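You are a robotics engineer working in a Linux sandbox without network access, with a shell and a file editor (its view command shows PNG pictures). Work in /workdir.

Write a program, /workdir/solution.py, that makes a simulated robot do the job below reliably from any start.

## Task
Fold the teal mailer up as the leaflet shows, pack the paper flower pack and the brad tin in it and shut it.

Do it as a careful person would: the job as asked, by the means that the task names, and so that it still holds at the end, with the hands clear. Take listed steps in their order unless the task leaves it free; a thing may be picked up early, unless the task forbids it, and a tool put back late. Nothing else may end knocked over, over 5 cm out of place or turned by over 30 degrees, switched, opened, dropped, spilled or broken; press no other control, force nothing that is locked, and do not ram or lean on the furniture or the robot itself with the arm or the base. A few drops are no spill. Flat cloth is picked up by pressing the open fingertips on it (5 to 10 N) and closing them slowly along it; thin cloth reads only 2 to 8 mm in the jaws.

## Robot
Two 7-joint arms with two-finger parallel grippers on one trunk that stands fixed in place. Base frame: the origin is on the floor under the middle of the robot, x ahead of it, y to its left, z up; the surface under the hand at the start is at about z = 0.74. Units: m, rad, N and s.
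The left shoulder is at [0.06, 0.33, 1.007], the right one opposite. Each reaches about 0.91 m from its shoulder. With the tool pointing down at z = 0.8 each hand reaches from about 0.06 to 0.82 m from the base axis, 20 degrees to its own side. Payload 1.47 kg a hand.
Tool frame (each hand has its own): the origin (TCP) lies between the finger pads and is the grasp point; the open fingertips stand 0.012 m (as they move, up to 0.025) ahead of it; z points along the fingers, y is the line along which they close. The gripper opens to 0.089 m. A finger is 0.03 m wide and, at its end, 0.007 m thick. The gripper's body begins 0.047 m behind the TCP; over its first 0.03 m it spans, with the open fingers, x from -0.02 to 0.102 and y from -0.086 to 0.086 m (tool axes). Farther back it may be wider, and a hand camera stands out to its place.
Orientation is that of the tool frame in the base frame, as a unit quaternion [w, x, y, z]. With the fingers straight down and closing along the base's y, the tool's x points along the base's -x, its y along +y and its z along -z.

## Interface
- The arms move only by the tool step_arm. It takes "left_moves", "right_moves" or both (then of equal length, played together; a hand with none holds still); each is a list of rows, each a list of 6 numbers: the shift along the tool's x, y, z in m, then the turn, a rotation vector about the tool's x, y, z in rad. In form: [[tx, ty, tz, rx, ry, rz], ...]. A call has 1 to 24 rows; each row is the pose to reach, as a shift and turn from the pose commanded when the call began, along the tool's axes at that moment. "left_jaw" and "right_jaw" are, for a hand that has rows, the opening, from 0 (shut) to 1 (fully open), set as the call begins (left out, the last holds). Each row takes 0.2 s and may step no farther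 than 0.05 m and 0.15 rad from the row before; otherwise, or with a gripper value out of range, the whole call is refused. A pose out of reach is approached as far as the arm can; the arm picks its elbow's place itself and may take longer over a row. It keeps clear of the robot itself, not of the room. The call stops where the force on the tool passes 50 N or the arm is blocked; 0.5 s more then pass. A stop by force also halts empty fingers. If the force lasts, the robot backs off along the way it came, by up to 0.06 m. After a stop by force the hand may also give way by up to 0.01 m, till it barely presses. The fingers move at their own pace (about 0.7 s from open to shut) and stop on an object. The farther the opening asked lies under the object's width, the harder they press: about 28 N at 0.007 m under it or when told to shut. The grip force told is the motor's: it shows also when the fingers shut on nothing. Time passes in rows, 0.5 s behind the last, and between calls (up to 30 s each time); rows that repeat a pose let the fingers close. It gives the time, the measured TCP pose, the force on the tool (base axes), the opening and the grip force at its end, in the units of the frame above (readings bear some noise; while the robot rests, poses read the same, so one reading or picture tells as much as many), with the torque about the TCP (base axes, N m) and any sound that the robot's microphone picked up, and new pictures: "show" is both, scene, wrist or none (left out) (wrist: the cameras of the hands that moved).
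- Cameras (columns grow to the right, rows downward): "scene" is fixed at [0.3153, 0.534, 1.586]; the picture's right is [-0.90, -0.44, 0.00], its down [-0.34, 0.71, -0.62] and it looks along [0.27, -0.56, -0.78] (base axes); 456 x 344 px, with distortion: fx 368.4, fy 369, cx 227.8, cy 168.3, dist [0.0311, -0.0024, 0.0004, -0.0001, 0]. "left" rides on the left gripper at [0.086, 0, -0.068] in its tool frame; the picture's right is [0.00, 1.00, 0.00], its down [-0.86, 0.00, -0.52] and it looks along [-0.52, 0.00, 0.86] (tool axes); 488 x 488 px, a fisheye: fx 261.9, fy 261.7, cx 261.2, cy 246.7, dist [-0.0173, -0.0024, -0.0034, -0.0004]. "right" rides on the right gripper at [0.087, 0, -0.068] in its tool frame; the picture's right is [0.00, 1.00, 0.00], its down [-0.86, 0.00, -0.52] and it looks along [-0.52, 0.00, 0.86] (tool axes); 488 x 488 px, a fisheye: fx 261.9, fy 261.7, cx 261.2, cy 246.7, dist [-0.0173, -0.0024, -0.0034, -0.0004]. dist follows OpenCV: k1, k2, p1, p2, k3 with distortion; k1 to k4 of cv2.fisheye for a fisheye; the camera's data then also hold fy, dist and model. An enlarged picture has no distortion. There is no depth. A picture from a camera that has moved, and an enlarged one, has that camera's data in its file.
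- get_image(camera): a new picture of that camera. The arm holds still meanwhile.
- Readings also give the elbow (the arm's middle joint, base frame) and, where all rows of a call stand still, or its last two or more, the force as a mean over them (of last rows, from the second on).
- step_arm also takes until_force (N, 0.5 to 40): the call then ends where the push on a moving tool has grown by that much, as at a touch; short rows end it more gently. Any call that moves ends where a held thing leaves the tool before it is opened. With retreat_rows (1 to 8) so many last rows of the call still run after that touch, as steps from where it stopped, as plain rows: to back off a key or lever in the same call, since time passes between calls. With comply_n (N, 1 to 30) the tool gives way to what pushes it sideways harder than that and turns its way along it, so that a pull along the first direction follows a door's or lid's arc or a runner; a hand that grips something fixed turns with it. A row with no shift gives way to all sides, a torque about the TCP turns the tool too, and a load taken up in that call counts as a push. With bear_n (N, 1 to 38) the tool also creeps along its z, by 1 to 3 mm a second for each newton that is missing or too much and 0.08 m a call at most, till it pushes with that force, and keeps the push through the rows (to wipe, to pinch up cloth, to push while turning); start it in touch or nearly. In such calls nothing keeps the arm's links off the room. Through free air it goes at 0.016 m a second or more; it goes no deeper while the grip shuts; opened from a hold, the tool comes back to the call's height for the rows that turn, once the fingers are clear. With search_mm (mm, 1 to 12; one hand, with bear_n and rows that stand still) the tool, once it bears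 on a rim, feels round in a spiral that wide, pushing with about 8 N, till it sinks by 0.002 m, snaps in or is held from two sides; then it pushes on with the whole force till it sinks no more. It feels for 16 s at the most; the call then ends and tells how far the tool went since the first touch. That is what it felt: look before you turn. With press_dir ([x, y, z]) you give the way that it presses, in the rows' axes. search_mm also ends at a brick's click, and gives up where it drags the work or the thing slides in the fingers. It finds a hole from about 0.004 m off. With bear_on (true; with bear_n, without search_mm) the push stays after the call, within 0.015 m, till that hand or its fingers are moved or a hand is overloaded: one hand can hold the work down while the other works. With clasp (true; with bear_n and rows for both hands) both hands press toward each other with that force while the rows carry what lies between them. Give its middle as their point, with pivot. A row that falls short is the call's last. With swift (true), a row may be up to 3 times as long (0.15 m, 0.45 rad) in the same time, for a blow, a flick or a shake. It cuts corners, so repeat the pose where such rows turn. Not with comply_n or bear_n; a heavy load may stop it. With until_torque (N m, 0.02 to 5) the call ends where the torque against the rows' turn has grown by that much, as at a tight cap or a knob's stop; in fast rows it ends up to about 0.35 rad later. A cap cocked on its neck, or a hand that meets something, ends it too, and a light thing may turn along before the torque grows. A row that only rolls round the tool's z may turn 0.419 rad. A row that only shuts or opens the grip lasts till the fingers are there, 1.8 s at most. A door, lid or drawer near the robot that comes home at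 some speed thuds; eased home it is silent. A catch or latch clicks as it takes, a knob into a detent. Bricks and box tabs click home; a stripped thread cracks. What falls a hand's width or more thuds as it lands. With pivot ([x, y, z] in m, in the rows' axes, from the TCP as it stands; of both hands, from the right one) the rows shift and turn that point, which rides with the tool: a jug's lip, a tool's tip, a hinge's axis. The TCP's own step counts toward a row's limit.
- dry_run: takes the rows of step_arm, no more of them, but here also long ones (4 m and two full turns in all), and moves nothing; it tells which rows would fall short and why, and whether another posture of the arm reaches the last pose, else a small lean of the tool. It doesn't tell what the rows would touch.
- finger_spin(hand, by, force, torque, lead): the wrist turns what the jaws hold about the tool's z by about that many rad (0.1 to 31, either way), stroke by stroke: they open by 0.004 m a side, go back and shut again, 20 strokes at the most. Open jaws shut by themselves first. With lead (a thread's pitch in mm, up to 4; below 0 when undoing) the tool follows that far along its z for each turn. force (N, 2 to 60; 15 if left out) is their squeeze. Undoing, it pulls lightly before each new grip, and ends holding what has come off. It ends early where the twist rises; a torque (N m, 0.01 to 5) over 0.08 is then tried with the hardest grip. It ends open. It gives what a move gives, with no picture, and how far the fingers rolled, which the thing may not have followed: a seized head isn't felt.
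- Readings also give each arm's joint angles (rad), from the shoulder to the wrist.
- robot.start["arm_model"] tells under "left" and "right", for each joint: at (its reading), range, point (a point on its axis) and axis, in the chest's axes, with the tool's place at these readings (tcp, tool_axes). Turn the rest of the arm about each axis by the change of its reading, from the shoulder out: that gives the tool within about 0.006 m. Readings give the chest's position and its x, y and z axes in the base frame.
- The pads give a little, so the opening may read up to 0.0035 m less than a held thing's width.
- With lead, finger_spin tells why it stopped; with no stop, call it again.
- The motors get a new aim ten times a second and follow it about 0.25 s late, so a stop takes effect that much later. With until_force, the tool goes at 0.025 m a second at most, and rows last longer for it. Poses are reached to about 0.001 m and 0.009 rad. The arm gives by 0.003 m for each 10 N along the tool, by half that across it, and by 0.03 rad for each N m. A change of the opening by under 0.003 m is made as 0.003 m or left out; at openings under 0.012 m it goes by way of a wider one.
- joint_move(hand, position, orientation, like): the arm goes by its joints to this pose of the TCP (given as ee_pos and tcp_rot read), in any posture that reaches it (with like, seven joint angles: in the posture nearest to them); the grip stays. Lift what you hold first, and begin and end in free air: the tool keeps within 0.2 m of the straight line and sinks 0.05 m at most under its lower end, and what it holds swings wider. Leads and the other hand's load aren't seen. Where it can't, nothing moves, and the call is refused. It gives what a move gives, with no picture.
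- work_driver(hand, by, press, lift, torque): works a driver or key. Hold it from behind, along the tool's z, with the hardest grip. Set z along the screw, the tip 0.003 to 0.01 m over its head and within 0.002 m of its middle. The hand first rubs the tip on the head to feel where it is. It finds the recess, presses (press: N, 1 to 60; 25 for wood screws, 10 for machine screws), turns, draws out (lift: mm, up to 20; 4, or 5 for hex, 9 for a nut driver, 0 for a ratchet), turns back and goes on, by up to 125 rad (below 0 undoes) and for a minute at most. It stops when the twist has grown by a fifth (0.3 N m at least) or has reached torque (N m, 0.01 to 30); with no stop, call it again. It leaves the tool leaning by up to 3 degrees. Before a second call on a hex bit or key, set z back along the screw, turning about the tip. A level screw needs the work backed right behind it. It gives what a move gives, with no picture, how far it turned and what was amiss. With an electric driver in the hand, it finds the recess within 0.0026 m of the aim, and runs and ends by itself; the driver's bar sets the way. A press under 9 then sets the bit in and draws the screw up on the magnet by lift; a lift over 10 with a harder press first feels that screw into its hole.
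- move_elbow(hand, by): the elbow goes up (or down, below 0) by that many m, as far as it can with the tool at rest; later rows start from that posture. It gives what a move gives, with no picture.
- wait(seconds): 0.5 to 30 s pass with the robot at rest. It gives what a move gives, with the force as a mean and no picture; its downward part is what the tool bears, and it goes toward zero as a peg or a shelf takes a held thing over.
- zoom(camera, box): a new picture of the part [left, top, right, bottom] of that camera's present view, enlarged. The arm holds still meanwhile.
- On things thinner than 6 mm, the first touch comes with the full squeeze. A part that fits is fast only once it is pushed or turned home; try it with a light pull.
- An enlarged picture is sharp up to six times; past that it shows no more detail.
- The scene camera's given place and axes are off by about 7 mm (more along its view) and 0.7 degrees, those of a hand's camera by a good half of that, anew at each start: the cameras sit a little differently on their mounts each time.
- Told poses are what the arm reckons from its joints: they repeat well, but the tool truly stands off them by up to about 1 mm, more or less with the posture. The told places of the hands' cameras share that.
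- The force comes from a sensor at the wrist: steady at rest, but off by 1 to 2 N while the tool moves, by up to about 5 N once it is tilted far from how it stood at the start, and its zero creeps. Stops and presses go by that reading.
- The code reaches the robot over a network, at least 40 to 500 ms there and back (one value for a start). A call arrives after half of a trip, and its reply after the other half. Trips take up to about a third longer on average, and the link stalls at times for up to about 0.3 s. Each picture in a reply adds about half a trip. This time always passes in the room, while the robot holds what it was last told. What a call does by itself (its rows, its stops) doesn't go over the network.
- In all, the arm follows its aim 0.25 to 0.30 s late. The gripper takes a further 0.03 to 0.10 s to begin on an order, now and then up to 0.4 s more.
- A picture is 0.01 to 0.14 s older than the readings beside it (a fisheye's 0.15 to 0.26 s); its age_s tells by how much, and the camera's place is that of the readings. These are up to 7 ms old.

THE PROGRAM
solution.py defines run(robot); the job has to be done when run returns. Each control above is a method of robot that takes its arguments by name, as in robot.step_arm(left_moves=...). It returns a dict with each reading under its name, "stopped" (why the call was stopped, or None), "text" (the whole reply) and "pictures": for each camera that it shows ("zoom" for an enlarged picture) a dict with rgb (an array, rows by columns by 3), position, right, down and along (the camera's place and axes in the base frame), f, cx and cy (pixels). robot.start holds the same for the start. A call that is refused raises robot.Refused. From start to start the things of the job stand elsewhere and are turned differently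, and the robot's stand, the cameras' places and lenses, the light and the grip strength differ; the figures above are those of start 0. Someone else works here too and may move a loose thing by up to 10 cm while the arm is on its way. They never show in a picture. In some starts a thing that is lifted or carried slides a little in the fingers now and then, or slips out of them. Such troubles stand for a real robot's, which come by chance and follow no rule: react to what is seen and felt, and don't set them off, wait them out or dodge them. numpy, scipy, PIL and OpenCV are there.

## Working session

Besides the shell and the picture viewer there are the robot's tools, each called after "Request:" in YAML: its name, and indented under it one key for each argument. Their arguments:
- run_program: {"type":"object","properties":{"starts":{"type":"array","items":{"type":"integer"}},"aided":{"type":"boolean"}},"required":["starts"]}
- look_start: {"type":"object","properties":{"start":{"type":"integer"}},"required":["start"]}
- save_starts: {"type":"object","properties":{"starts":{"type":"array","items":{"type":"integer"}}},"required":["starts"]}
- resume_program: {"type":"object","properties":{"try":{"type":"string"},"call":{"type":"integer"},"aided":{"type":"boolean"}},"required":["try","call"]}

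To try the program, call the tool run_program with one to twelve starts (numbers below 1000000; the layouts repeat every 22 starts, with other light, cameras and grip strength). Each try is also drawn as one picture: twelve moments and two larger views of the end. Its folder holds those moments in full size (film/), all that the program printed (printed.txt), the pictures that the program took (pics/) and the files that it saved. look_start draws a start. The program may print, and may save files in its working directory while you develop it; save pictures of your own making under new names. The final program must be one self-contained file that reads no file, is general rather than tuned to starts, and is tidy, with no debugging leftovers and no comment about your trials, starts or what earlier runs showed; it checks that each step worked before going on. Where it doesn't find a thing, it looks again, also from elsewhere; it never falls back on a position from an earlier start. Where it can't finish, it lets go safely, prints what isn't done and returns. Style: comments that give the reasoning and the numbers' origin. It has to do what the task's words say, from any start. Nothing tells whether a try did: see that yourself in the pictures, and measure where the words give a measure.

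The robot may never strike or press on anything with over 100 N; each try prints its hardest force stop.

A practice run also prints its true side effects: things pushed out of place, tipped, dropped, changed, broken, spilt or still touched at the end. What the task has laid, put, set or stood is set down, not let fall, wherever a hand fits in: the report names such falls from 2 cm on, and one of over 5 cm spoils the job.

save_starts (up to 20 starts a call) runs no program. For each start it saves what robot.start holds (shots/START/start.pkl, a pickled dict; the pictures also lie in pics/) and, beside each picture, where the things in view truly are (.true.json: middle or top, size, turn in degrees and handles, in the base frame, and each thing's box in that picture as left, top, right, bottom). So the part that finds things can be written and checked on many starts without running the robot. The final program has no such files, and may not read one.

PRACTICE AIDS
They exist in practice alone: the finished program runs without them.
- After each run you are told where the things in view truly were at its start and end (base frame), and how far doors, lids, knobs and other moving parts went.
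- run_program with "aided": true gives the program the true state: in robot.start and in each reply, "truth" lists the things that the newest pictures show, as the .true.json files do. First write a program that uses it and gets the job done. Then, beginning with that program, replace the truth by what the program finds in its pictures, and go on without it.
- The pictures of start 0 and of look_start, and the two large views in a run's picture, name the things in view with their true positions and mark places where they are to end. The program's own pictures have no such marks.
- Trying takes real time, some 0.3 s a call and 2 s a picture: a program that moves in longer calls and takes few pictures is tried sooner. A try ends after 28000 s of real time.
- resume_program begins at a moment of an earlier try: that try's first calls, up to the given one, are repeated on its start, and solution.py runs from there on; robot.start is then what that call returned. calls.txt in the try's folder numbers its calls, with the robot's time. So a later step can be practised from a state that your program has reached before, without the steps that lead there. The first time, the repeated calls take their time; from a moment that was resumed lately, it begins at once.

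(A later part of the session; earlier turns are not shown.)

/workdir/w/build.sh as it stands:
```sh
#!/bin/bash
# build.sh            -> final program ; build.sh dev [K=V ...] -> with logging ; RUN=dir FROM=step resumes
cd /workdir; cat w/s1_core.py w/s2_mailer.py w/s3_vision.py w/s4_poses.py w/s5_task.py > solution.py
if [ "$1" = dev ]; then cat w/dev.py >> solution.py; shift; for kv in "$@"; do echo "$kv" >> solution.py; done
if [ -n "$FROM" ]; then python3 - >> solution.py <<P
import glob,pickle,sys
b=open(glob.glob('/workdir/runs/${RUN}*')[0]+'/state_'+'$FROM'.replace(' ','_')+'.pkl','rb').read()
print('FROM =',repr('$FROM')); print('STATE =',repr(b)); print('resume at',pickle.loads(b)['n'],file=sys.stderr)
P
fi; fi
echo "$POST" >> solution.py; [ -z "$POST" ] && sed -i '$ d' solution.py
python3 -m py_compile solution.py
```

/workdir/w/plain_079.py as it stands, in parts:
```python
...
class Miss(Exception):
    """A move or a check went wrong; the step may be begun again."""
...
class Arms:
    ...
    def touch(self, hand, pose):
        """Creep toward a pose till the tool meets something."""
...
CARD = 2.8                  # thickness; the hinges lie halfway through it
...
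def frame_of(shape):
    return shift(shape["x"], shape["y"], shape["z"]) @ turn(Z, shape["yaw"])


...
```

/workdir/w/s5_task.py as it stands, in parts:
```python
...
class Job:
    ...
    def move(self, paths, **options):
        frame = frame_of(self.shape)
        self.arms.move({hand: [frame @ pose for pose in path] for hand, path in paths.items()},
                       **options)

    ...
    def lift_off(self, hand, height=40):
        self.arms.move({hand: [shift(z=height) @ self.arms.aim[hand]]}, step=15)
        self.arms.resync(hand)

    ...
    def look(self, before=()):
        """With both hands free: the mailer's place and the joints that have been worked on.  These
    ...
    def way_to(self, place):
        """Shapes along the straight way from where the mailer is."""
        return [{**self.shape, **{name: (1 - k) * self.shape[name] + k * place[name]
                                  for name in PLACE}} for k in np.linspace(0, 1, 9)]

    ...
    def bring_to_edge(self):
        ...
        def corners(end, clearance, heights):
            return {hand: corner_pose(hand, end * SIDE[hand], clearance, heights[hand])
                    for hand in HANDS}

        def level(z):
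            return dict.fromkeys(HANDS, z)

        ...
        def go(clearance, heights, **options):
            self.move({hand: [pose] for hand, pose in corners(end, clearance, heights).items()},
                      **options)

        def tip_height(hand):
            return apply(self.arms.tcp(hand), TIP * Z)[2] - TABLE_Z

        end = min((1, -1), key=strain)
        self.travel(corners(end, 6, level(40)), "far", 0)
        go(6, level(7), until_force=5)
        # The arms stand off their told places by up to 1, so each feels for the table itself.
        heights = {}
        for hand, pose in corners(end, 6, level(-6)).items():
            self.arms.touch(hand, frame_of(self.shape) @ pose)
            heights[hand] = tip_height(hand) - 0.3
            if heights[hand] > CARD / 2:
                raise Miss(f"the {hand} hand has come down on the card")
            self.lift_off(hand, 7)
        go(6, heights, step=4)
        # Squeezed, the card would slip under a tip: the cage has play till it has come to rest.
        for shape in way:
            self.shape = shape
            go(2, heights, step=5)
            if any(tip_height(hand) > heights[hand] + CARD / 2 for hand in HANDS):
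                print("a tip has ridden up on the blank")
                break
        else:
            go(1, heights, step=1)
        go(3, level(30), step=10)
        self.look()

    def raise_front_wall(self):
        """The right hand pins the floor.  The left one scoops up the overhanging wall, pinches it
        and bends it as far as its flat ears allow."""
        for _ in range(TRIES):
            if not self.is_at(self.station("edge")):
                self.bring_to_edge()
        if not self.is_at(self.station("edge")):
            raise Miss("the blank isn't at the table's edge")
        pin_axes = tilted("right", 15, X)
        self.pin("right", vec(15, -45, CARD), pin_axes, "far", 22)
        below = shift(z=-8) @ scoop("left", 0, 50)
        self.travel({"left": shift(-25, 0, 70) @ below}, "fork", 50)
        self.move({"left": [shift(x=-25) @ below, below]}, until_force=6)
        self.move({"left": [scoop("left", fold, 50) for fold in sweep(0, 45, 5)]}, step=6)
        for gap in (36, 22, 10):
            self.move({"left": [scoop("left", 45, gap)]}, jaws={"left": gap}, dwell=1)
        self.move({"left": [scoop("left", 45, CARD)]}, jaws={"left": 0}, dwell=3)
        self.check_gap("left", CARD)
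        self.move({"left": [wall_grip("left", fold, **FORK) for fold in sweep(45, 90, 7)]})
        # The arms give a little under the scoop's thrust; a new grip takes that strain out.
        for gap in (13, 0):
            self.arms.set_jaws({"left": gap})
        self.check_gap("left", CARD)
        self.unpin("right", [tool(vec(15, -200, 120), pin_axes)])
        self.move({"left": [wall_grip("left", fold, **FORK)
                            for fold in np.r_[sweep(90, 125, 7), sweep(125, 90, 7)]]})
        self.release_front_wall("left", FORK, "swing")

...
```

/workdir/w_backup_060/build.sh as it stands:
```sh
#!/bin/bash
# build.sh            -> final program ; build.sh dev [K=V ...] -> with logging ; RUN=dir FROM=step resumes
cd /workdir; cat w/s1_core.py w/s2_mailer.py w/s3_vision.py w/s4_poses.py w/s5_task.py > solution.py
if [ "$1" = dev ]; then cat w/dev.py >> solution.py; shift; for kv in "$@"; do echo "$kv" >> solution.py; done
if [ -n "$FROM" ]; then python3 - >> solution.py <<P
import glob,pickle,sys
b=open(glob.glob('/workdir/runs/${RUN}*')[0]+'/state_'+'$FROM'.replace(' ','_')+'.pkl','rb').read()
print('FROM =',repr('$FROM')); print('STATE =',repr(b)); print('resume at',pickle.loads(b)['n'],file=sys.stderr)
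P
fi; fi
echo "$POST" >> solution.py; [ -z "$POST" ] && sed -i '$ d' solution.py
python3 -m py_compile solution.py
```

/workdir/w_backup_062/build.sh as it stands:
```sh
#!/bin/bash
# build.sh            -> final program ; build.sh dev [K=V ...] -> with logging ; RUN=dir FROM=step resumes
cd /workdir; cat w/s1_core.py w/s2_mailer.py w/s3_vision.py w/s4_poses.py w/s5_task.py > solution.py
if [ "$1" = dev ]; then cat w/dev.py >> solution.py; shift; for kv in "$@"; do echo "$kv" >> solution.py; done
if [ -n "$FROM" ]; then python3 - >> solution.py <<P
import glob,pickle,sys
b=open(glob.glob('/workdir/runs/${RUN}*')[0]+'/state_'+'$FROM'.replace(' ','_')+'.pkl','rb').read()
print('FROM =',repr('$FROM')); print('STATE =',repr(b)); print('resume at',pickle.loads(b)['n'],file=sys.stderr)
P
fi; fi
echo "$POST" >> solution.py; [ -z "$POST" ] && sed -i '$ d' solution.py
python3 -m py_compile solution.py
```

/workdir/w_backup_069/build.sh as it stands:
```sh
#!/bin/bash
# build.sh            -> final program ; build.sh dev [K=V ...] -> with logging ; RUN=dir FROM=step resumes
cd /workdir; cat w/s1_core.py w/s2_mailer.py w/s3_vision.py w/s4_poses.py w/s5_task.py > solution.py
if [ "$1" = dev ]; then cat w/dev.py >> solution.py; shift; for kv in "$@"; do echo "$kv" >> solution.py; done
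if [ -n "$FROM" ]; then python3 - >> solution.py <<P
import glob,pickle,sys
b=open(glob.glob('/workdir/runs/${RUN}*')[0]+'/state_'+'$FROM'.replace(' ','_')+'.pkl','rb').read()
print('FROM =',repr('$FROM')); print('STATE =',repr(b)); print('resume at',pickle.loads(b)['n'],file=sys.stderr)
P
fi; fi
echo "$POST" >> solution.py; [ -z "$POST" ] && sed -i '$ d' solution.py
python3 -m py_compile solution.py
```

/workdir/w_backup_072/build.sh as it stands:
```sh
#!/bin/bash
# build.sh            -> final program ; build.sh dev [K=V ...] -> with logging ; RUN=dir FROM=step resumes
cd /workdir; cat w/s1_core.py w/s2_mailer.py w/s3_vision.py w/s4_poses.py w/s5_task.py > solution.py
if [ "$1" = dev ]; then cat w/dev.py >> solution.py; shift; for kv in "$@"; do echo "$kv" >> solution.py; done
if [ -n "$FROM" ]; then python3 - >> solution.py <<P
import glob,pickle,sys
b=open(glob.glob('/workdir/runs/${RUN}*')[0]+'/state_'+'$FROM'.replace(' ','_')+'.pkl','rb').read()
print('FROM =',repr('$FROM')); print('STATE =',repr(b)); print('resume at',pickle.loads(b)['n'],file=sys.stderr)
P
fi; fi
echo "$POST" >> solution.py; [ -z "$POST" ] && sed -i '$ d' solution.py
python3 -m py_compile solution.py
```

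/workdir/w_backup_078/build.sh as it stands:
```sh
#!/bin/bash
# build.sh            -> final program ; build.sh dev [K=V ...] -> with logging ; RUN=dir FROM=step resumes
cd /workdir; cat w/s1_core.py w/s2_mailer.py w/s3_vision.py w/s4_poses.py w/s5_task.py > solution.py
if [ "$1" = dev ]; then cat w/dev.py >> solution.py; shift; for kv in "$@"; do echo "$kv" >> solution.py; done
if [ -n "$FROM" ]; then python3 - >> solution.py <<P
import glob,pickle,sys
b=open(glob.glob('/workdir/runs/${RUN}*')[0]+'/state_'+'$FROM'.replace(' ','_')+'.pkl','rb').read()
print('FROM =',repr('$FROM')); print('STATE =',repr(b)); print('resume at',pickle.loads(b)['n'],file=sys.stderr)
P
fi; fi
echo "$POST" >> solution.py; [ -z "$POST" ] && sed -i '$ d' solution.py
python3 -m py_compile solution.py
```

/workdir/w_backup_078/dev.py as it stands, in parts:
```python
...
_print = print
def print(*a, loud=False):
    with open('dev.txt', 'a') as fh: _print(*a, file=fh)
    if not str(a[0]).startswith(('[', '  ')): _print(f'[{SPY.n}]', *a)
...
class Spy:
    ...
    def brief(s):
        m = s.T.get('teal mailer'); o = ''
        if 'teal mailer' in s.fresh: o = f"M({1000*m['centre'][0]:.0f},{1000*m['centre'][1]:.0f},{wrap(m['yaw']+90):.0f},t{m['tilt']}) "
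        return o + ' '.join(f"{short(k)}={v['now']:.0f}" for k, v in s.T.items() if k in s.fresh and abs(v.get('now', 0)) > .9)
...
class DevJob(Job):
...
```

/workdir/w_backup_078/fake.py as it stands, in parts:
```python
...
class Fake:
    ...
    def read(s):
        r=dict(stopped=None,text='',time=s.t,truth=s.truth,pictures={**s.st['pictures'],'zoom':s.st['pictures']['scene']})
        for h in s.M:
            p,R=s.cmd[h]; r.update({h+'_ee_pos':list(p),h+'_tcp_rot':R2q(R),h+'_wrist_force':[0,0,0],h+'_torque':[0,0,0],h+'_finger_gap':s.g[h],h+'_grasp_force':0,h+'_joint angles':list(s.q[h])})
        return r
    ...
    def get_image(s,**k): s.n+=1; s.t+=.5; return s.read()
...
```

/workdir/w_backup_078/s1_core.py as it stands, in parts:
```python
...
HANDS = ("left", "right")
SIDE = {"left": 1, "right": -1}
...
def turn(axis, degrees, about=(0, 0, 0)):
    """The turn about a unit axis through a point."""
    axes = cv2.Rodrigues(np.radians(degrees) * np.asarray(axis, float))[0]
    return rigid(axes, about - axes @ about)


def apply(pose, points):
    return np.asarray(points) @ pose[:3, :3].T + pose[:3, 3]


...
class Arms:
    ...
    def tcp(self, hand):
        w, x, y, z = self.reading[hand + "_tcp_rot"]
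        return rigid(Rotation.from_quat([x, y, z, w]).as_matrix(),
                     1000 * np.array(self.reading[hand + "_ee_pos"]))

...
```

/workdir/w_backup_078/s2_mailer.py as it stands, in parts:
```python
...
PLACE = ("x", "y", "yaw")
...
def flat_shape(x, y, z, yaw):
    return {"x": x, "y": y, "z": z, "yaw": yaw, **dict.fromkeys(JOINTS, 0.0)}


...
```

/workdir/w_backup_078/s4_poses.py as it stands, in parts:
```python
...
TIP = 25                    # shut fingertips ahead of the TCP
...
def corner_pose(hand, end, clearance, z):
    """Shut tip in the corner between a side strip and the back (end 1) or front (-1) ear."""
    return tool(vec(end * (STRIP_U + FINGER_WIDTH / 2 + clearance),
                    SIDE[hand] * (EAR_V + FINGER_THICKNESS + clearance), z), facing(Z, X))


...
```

```bash
cd /workdir; cat > w/p_cage.py <<'E'

def run(robot):
    global SPY
    SPY = Spy(robot); job = SPY.job = DevJob(SPY); a = job.arms
    job.shape = flat_shape(530.2, -204.8, 740, -38.9); job.edge = 332
    way = job.way_to({"x": 398.5, "y": 0.0, "yaw": 0.0})
    H = {h: apply(a.tcp(h), TIP * Z)[2] - 740 + DZ for h in HANDS}
    fine = [{**job.shape, **{n: (1 - k) * way[0][n] + k * way[-1][n] for n in PLACE}} for k in np.linspace(0, 1, N + 1)]
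    for k, shape in enumerate(fine[:UPTO]):
        job.shape = shape
        job.move({h: [corner_pose(h, -SIDE[h], PLAY, H[h])] for h in HANDS}, step=5)
        r = a.reading
        _print(k, ' '.join(f"{h[0]} z{apply(a.tcp(h), TIP * Z)[2] - 740:.1f} e{np.round(turn(Z, -shape['yaw'])[:3, :3] @ (a.tcp(h) - a.aim[h])[:3, 3], 1)} F{np.round(turn(Z, -shape['yaw'])[:3, :3] @ r[h + '_wrist_force'], 1)}" for h in HANDS))
    SPY.get_image(camera='left'); _print(SPY.brief(), {n: round(job.shape[n], 1) for n in PLACE})
E
w/build.sh dev "DZ=0" "N=24" "UPTO=25" "PLAY=2"; cat w/p_cage.py >> solution.py
```

```text
(no output)
```

Request:
resume_program:
  try: "080_start3013"
  call: 71
  aided: true

```text
start 3013: the program ran to its end; ended at 144 s after 26 calls; force stops 0; side effects: mailer left front ear is still touched; mailer right back ear is still touched; mailer right side is still touched; picture: runs/083_start3013/film.png
truly, at the start (base frame, m): teal mailer middle [0.531, -0.203, 0.741], turned -129.0 degrees; paper flower pack middle [0.49, 0.183, 0.749], turned 43.0 degrees; teal mailer inside top [0.534, -0.206, 0.743], turned -129.0 degrees; brad tin middle [0.563, -0.444, 0.749], turned 137.0 degrees; teal mailer right inner wall middle [0.414, -0.348, 0.741], turned to 0.0 degrees (shut 90.0, open 0.0); teal mailer left front ear middle [0.534, -0.067, 0.741], turned to -0.0 degrees (shut 90.0, open 0.0); teal mailer right wall top middle [0.435, -0.322, 0.741], turned to 0.0 degrees (shut 90.0, open 0.0); teal mailer right back ear middle [0.527, -0.34, 0.741], turned to 0.0 degrees (shut 90.0, open 0.0); teal mailer right outer wall middle [0.456, -0.296, 0.741], turned to -0.0 degrees (shut 90.0, open 0.0); teal mailer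 right lid wing middle [0.598, -0.385, 0.741], turned to 0.0 degrees (shut 90.0, open 0.0); teal mailer front wall middle [0.465, -0.151, 0.741], turned to 0.0 degrees (shut 90.0, open 0.0); teal mailer left outer wall middle [0.605, -0.111, 0.741], turned to -0.0 degrees (shut 90.0, open 0.0); teal mailer left wall top middle [0.627, -0.084, 0.741], turned to 0.0 degrees (shut 90.0, open 0.0); teal mailer left inner wall middle [0.648, -0.059, 0.741], turned to 0.0 degrees (shut 90.0, open 0.0); teal mailer right front ear middle [0.398, -0.236, 0.741], turned to -0.0 degrees (shut 90.0, open 0.0); teal mailer back wall middle [0.596, -0.256, 0.741], turned to -0.0 degrees (shut 90.0, open 0.0)
truly, at the end (base frame, m): teal mailer middle [0.422, 0.007, 0.742], turned -98.0 degrees; paper flower pack middle [0.61, 0.31, 0.749], turned 60.0 degrees; teal mailer inside top [0.426, 0.006, 0.743], turned -98.0 degrees; brad tin middle [0.6, -0.478, 0.749], turned 137.0 degrees; teal mailer left front ear middle [0.355, 0.126, 0.741], turned to -0.1 degrees (shut 90.0, open 0.0); teal mailer right back ear middle [0.489, -0.112, 0.742], turned to 0.1 degrees (shut 90.0, open 0.0); teal mailer right wall top middle [0.401, -0.144, 0.742], turned to 0.0 degrees (shut 90.0, open 0.0); teal mailer right outer wall middle [0.406, -0.111, 0.742], turned to -0.0 degrees (shut 90.0, open 0.0); teal mailer right inner wall middle [0.396, -0.177, 0.742], turned to 0.0 degrees (shut 90.0, open 0.0); teal mailer right lid wing middle [0.574, -0.114, 0.742], turned to 0.0 degrees (shut 90.0, open 0.0); teal mailer left outer wall middle [0.438, 0.125, 0.742], turned to -0.0 degrees (shut 90.0, open 0.0); teal mailer left wall top middle [0.443, 0.158, 0.742], turned to -0.0 degrees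 (shut 90.0, open 0.0); teal mailer front wall middle [0.339, 0.018, 0.742], turned to -0.1 degrees (shut 90.0, open 0.0); teal mailer left inner wall middle [0.447, 0.191, 0.742], turned to -0.0 degrees (shut 90.0, open 0.0); teal mailer back wall middle [0.505, -0.004, 0.742], turned to 0.0 degrees (shut 90.0, open 0.0); teal mailer right front ear middle [0.325, -0.089, 0.742], turned to 0.0 degrees (shut 90.0, open 0.0)
truly, parts that move: teal mailer right inner wall turns from 90 (shut) to 0 (open) degrees: 0 at the start, 0 to 0 on the way, 0 at the end; teal mailer left front ear turns from 90 (shut) to 0 (open) degrees: -0 at the start, -0.2 to -0 on the way, -0.1 at the end; teal mailer right wall top turns from 90 (shut) to 0 (open) degrees: 0 at the start, 0 to 0 on the way, 0 at the end; teal mailer right back ear turns from 90 (shut) to 0 (open) degrees: 0 at the start, 0 to 0.1 on the way, 0.1 at the end; teal mailer right outer wall turns from 90 (shut) to 0 (open) degrees: -0 at the start, -0 to -0 on the way, -0 at the end; teal mailer right lid wing turns from 90 (shut) to 0 (open) degrees: 0 at the start, 0 to 0 on the way, 0 at the end; teal mailer front wall turns from 90 (shut) to 0 (open) degrees: 0 at the start, -0.2 to 0 on the way, -0.1 at the end; teal mailer left outer wall turns from 90 (shut) to 0 (open) degrees: -0 at the start, -0 to -0 on the way, -0 at the end
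0 l z-0.5 e[-0.4  0.6 -0.3] F[-0.2 -0.2  0.1] r z-0.9 e[-0.6  0.1 -0.2] F[ 0.2 -0.1  0.3]
1 l z-0.2 e[-0.9  0.5 -0. ] F[ 0.1 -0.2 -0.1] r z-0.7 e[ 0.   0.3 -0. ] F[-0.  -0.1  0. ]
2 l z1.3 e[0.2 0.8 1.5] F[0.8 0.4 2.7] r z-0.5 e[0.3 0.6 0.2] F[ 0.7 -0.8 -0.3]
3 l z1.6 e[0.4 0.4 1.8] F[1.6 0.3 4.4] r z-0.8 e[-0.5 -0.2 -0.1] F[ 0.5 -2.5  0.2]
4 l z1.8 e[0.7 0.8 2. ] F[1.8 0.7 4.6] r z-1.0 e[-0.1 -0.1 -0.3] F[ 0.7 -2.9  0. ]
5 l z2.3 e[0.7 0.6 2.5] F[1.4 0.4 4.6] r z-0.9 e[-0.3 -0.1 -0.2] F[ 0.8 -3.   0.3]
6 l z2.3 e[0.6 1.  2.5] F[1.7 0.3 4.5] r z-1.1 e[-0.2  0.2 -0.4] F[ 0.6 -2.4  0.3]
7 l z2.4 e[0.6 0.3 2.6] F[1.8 0.  4.9] r z-0.8 e[ 0.4 -0.4 -0.1] F[ 0.7 -2.8  0.5]
8 l z2.2 e[0.6 0.8 2.4] F[2.1 0.8 5.9] r z-0.9 e[ 0.1 -0.1 -0.2] F[ 0.8 -2.8  0. ]
9 l z2.3 e[0.3 0.6 2.5] F[ 2.2 -0.1  5.5] r z-0.7 e[ 0.8  0.1 -0. ] F[ 0.8 -3.6  1.9]
10 l z2.1 e[1.2 0.4 2.3] F[ 2.  -0.1  5.4] r z-0.9 e[ 0.5 -0.6 -0.2] F[ 1.2 -4.1  1.9]
11 l z2.1 e[0.5 0.6 2.3] F[1.9 0.5 6.1] r z-0.9 e[ 0.5 -0.4 -0.2] F[ 1.  -3.5  1.7]
12 l z2.0 e[0.9 0.6 2.2] F[2.1 0.2 5.9] r z-0.7 e[ 1.2 -0.1 -0. ] F[ 0.5 -3.8  2.4]
13 l z2.1 e[0.9 1.2 2.3] F[1.9 0.8 6.3] r z-0.9 e[ 0.8 -0.4 -0.2] F[ 1.1 -4.6  1.9]
14 l z2.1 e[1.1 0.6 2.3] F[2.2 1.  6.3] r z-0.9 e[ 0.6 -0.6 -0.2] F[ 0.7 -4.4  2.5]
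15 l z2.1 e[0.9 0.7 2.3] F[1.3 0.1 6.8] r z-1.1 e[ 1.2 -0.3 -0.4] F[ 1.  -4.3  2.1]
16 l z2.2 e[0.6 1.  2.4] F[1.6 1.2 7.5] r z-0.8 e[ 0.8  0.4 -0.1] F[ 1.6 -3.1  1. ]
17 l z2.2 e[0.6 0.9 2.4] F[1.9 1.  7.1] r z-0.8 e[ 0.7  0.1 -0.1] F[ 0.9 -3.3  2.4]
18 l z2.0 e[1.1 0.7 2.2] F[1.  0.5 6.9] r z-0.8 e[ 1.6 -0.2 -0.1] F[ 1.4 -3.5  2.3]
19 l z2.0 e[0.2 0.6 2.2] F[1.8 0.5 6.8] r z-0.7 e[ 1.3  0.2 -0. ] F[ 0.8 -3.7  2.6]
20 l z2.0 e[1.  0.3 2.2] F[ 0.8 -0.3  7.7] r z-0.9 e[ 1.8  0.1 -0.2] F[ 1.5 -3.8  2.1]
21 l z2.2 e[1.3 0.1 2.4] F[1.4 0.3 7.2] r z-0.9 e[ 1.5 -0.5 -0.2] F[ 1.5 -4.1  1.9]
22 l z1.9 e[0.4 1.  2.1] F[1.8 1.1 7.8] r z-0.7 e[ 1.7  0.5 -0. ] F[ 1.3 -3.8  2.1]
23 l z2.2 e[0.8 0.2 2.4] F[ 1.1 -0.3  7.5] r z-0.9 e[ 1.9  0.1 -0.2] F[ 1.3 -4.3  2.8]
24 l z2.1 e[ 1.5 -0.1  2.3] F[2.  0.4 8.6] r z-0.8 e[ 1.5 -0.5 -0.1] F[ 1.5 -4.6  3.3]
M(422,7,-8,t0)  {'x': np.float64(398.5), 'y': np.float64(0.0), 'yaw': np.float64(0.0)}
```

```bash
cd /workdir; w/build.sh dev "DZ=-0.7" "N=8" "UPTO=9" "PLAY=2"; cat w/p_cage.py >> solution.py
```

```text
(no output)
```

Request:
resume_program:
  try: "080_start3013"
  call: 71
  aided: true

```text
start 3013: the program ran to its end; ended at 132 s after 10 calls; force stops 0; side effects: mailer left front ear is still touched; mailer right back ear is still touched; mailer right side is still touched; picture: runs/084_start3013/film.png
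truly, at the start (base frame, m): teal mailer middle [0.531, -0.203, 0.741], turned -129.0 degrees; paper flower pack middle [0.49, 0.183, 0.749], turned 43.0 degrees; teal mailer inside top [0.534, -0.206, 0.743], turned -129.0 degrees; brad tin middle [0.563, -0.444, 0.749], turned 137.0 degrees; teal mailer right inner wall middle [0.414, -0.348, 0.741], turned to 0.0 degrees (shut 90.0, open 0.0); teal mailer left front ear middle [0.534, -0.067, 0.741], turned to -0.0 degrees (shut 90.0, open 0.0); teal mailer right wall top middle [0.435, -0.322, 0.741], turned to 0.0 degrees (shut 90.0, open 0.0); teal mailer right back ear middle [0.527, -0.34, 0.741], turned to 0.0 degrees (shut 90.0, open 0.0); teal mailer right outer wall middle [0.456, -0.296, 0.741], turned to -0.0 degrees (shut 90.0, open 0.0); teal mailer right lid wing middle [0.598, -0.385, 0.741], turned to 0.0 degrees (shut 90.0, open 0.0); teal mailer front wall middle [0.465, -0.151, 0.741], turned to 0.0 degrees (shut 90.0, open 0.0); teal mailer left outer wall middle [0.605, -0.111, 0.741], turned to -0.0 degrees (shut 90.0, open 0.0); teal mailer left wall top middle [0.627, -0.084, 0.741], turned to 0.0 degrees (shut 90.0, open 0.0); teal mailer left inner wall middle [0.648, -0.059, 0.741], turned to 0.0 degrees (shut 90.0, open 0.0); teal mailer right front ear middle [0.398, -0.236, 0.741], turned to -0.0 degrees (shut 90.0, open 0.0); teal mailer back wall middle [0.596, -0.256, 0.741], turned to -0.0 degrees (shut 90.0, open 0.0)
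truly, at the end (base frame, m): teal mailer middle [0.407, 0.0, 0.742], turned -92.0 degrees; paper flower pack middle [0.61, 0.31, 0.749], turned 60.0 degrees; teal mailer inside top [0.411, 0.0, 0.743], turned -92.0 degrees; brad tin middle [0.6, -0.478, 0.749], turned 137.0 degrees; teal mailer left front ear middle [0.328, 0.112, 0.741], turned to 0.0 degrees (shut 90.0, open 0.0); teal mailer right back ear middle [0.486, -0.111, 0.742], turned to -0.0 degrees (shut 90.0, open 0.0); teal mailer right wall top middle [0.402, -0.152, 0.742], turned to 0.0 degrees (shut 90.0, open 0.0); teal mailer right outer wall middle [0.403, -0.119, 0.742], turned to -0.0 degrees (shut 90.0, open 0.0); teal mailer right inner wall middle [0.4, -0.186, 0.742], turned to 0.0 degrees (shut 90.0, open 0.0); teal mailer left wall top middle [0.413, 0.153, 0.742], turned to -0.0 degrees (shut 90.0, open 0.0); teal mailer left outer wall middle [0.411, 0.119, 0.742], turned to 0.0 degrees (shut 90.0, open 0.0); teal mailer left inner wall middle [0.414, 0.186, 0.742], turned to -0.0 degrees (shut 90.0, open 0.0); teal mailer right lid wing middle [0.57, -0.105, 0.742], turned to 0.0 degrees (shut 90.0, open 0.0); teal mailer front wall middle [0.324, 0.003, 0.741], turned to -0.0 degrees (shut 90.0, open 0.0); teal mailer back wall middle [0.491, -0.003, 0.742], turned to -0.0 degrees (shut 90.0, open 0.0); teal mailer right front ear middle [0.321, -0.105, 0.741], turned to 0.0 degrees (shut 90.0, open 0.0)
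truly, parts that move: teal mailer right inner wall turns from 90 (shut) to 0 (open) degrees: 0 at the start, 0 to 0 on the way, 0 at the end; teal mailer left front ear turns from 90 (shut) to 0 (open) degrees: -0 at the start, -0 to -0 on the way, 0 at the end; teal mailer right wall top turns from 90 (shut) to 0 (open) degrees: 0 at the start, 0 to 0 on the way, 0 at the end; teal mailer right back ear turns from 90 (shut) to 0 (open) degrees: 0 at the start, 0 to 0 on the way, -0 at the end; teal mailer right outer wall turns from 90 (shut) to 0 (open) degrees: -0 at the start, -0 to -0 on the way, -0 at the end; teal mailer right lid wing turns from 90 (shut) to 0 (open) degrees: 0 at the start, 0 to 0 on the way, 0 at the end; teal mailer front wall turns from 90 (shut) to 0 (open) degrees: 0 at the start, 0 to 0 on the way, -0 at the end; teal mailer left outer wall turns from 90 (shut) to 0 (open) degrees: -0 at the start, -0 to -0 on the way, 0 at the end
0 l z-0.5 e[0.1 0.1 0.4] F[ 0.2 -0.7  1.6] r z-0.6 e[-0.8  0.5  0.8] F[-0.8  0.   2.7]
1 l z-0.5 e[-0.3  1.   0.4] F[1.5 0.8 2.8] r z-0.8 e[ 0.6 -1.   0.6] F[ 1.7 -4.7  3.9]
2 l z-0.6 e[-0.6  0.8  0.3] F[1.  1.6 3.3] r z-0.7 e[ 0.6 -1.   0.7] F[ 1.8 -3.5  3. ]
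3 l z-0.6 e[-0.7  0.7  0.3] F[1.4 1.3 3.2] r z-0.7 e[ 1.  -1.3  0.7] F[ 1.7 -4.6  3.1]
4 l z-0.4 e[-0.7  0.5  0.5] F[1.4 0.8 3.2] r z-0.8 e[ 1.  -1.3  0.6] F[ 1.1 -5.1  3.4]
5 l z-0.4 e[-0.9  0.3  0.5] F[1.1 0.3 2.9] r z-1.0 e[0.5 0.2 0.4] F[ 0.9 -2.8  3.2]
6 l z-0.7 e[-0.4  1.   0.2] F[ 1.3 -0.3  2.9] r z-0.7 e[0.4 0.1 0.7] F[ 0.5 -2.8  3.7]
7 l z-0.5 e[-1.   1.1  0.4] F[ 1.3 -0.4  2.7] r z-1.0 e[0.8 0.4 0.4] F[ 0.5 -2.9  3.8]
8 l z-0.5 e[-0.3  0.6  0.4] F[ 0.9 -0.8  3.2] r z-1.0 e[ 1.5 -0.3  0.4] F[ 1.1 -4.1  5.4]
M(407,0,-2,t0)  {'x': np.float64(398.5), 'y': np.float64(0.0), 'yaw': np.float64(0.0)}
```

```bash
cd /workdir; python3 - <<'E'
p='w/s5_task.py'; s=open(p).read()
old=s[s.index("        # The arms stand off their told places by up to 1, so each feels"):s.index("    def raise_front_wall(self):")]
new='''        # The arms stand off their told places by up to 1, so each feels for the table itself.
        table = {}
        for hand, pose in corners(end, 6, level(-6)).items():
            self.arms.touch(hand, frame_of(self.shape) @ pose)
            table[hand] = tip_height(hand)
            if table[hand] > 0.6 * CARD:
                raise Miss(f"the {hand} hand has come down on the card")
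            self.lift_off(hand, 7)
        # Card slips under a tip that hovers or squeezes it.  So the tips are sent 1 deeper, where
        # they bear 3 N, and the cage has play till it has come to rest.
        heights = {hand: table[hand] - 1 for hand in HANDS}
        go(6, heights, step=4)
        for shape in way:
            self.shape = shape
            go(2, heights, step=5)
            if any(tip_height(hand) > table[hand] + CARD / 3 for hand in HANDS):
                print("a fingertip has ridden up on the blank")
                break
        else:
            go(1, heights, step=1)
        go(3, level(30), step=10)
        self.look()

'''
s=s.replace(old,new); open(p,'w').write(s)
E
w/build.sh dev "UNTIL='front wall up'"
```

```text
(no output)
```

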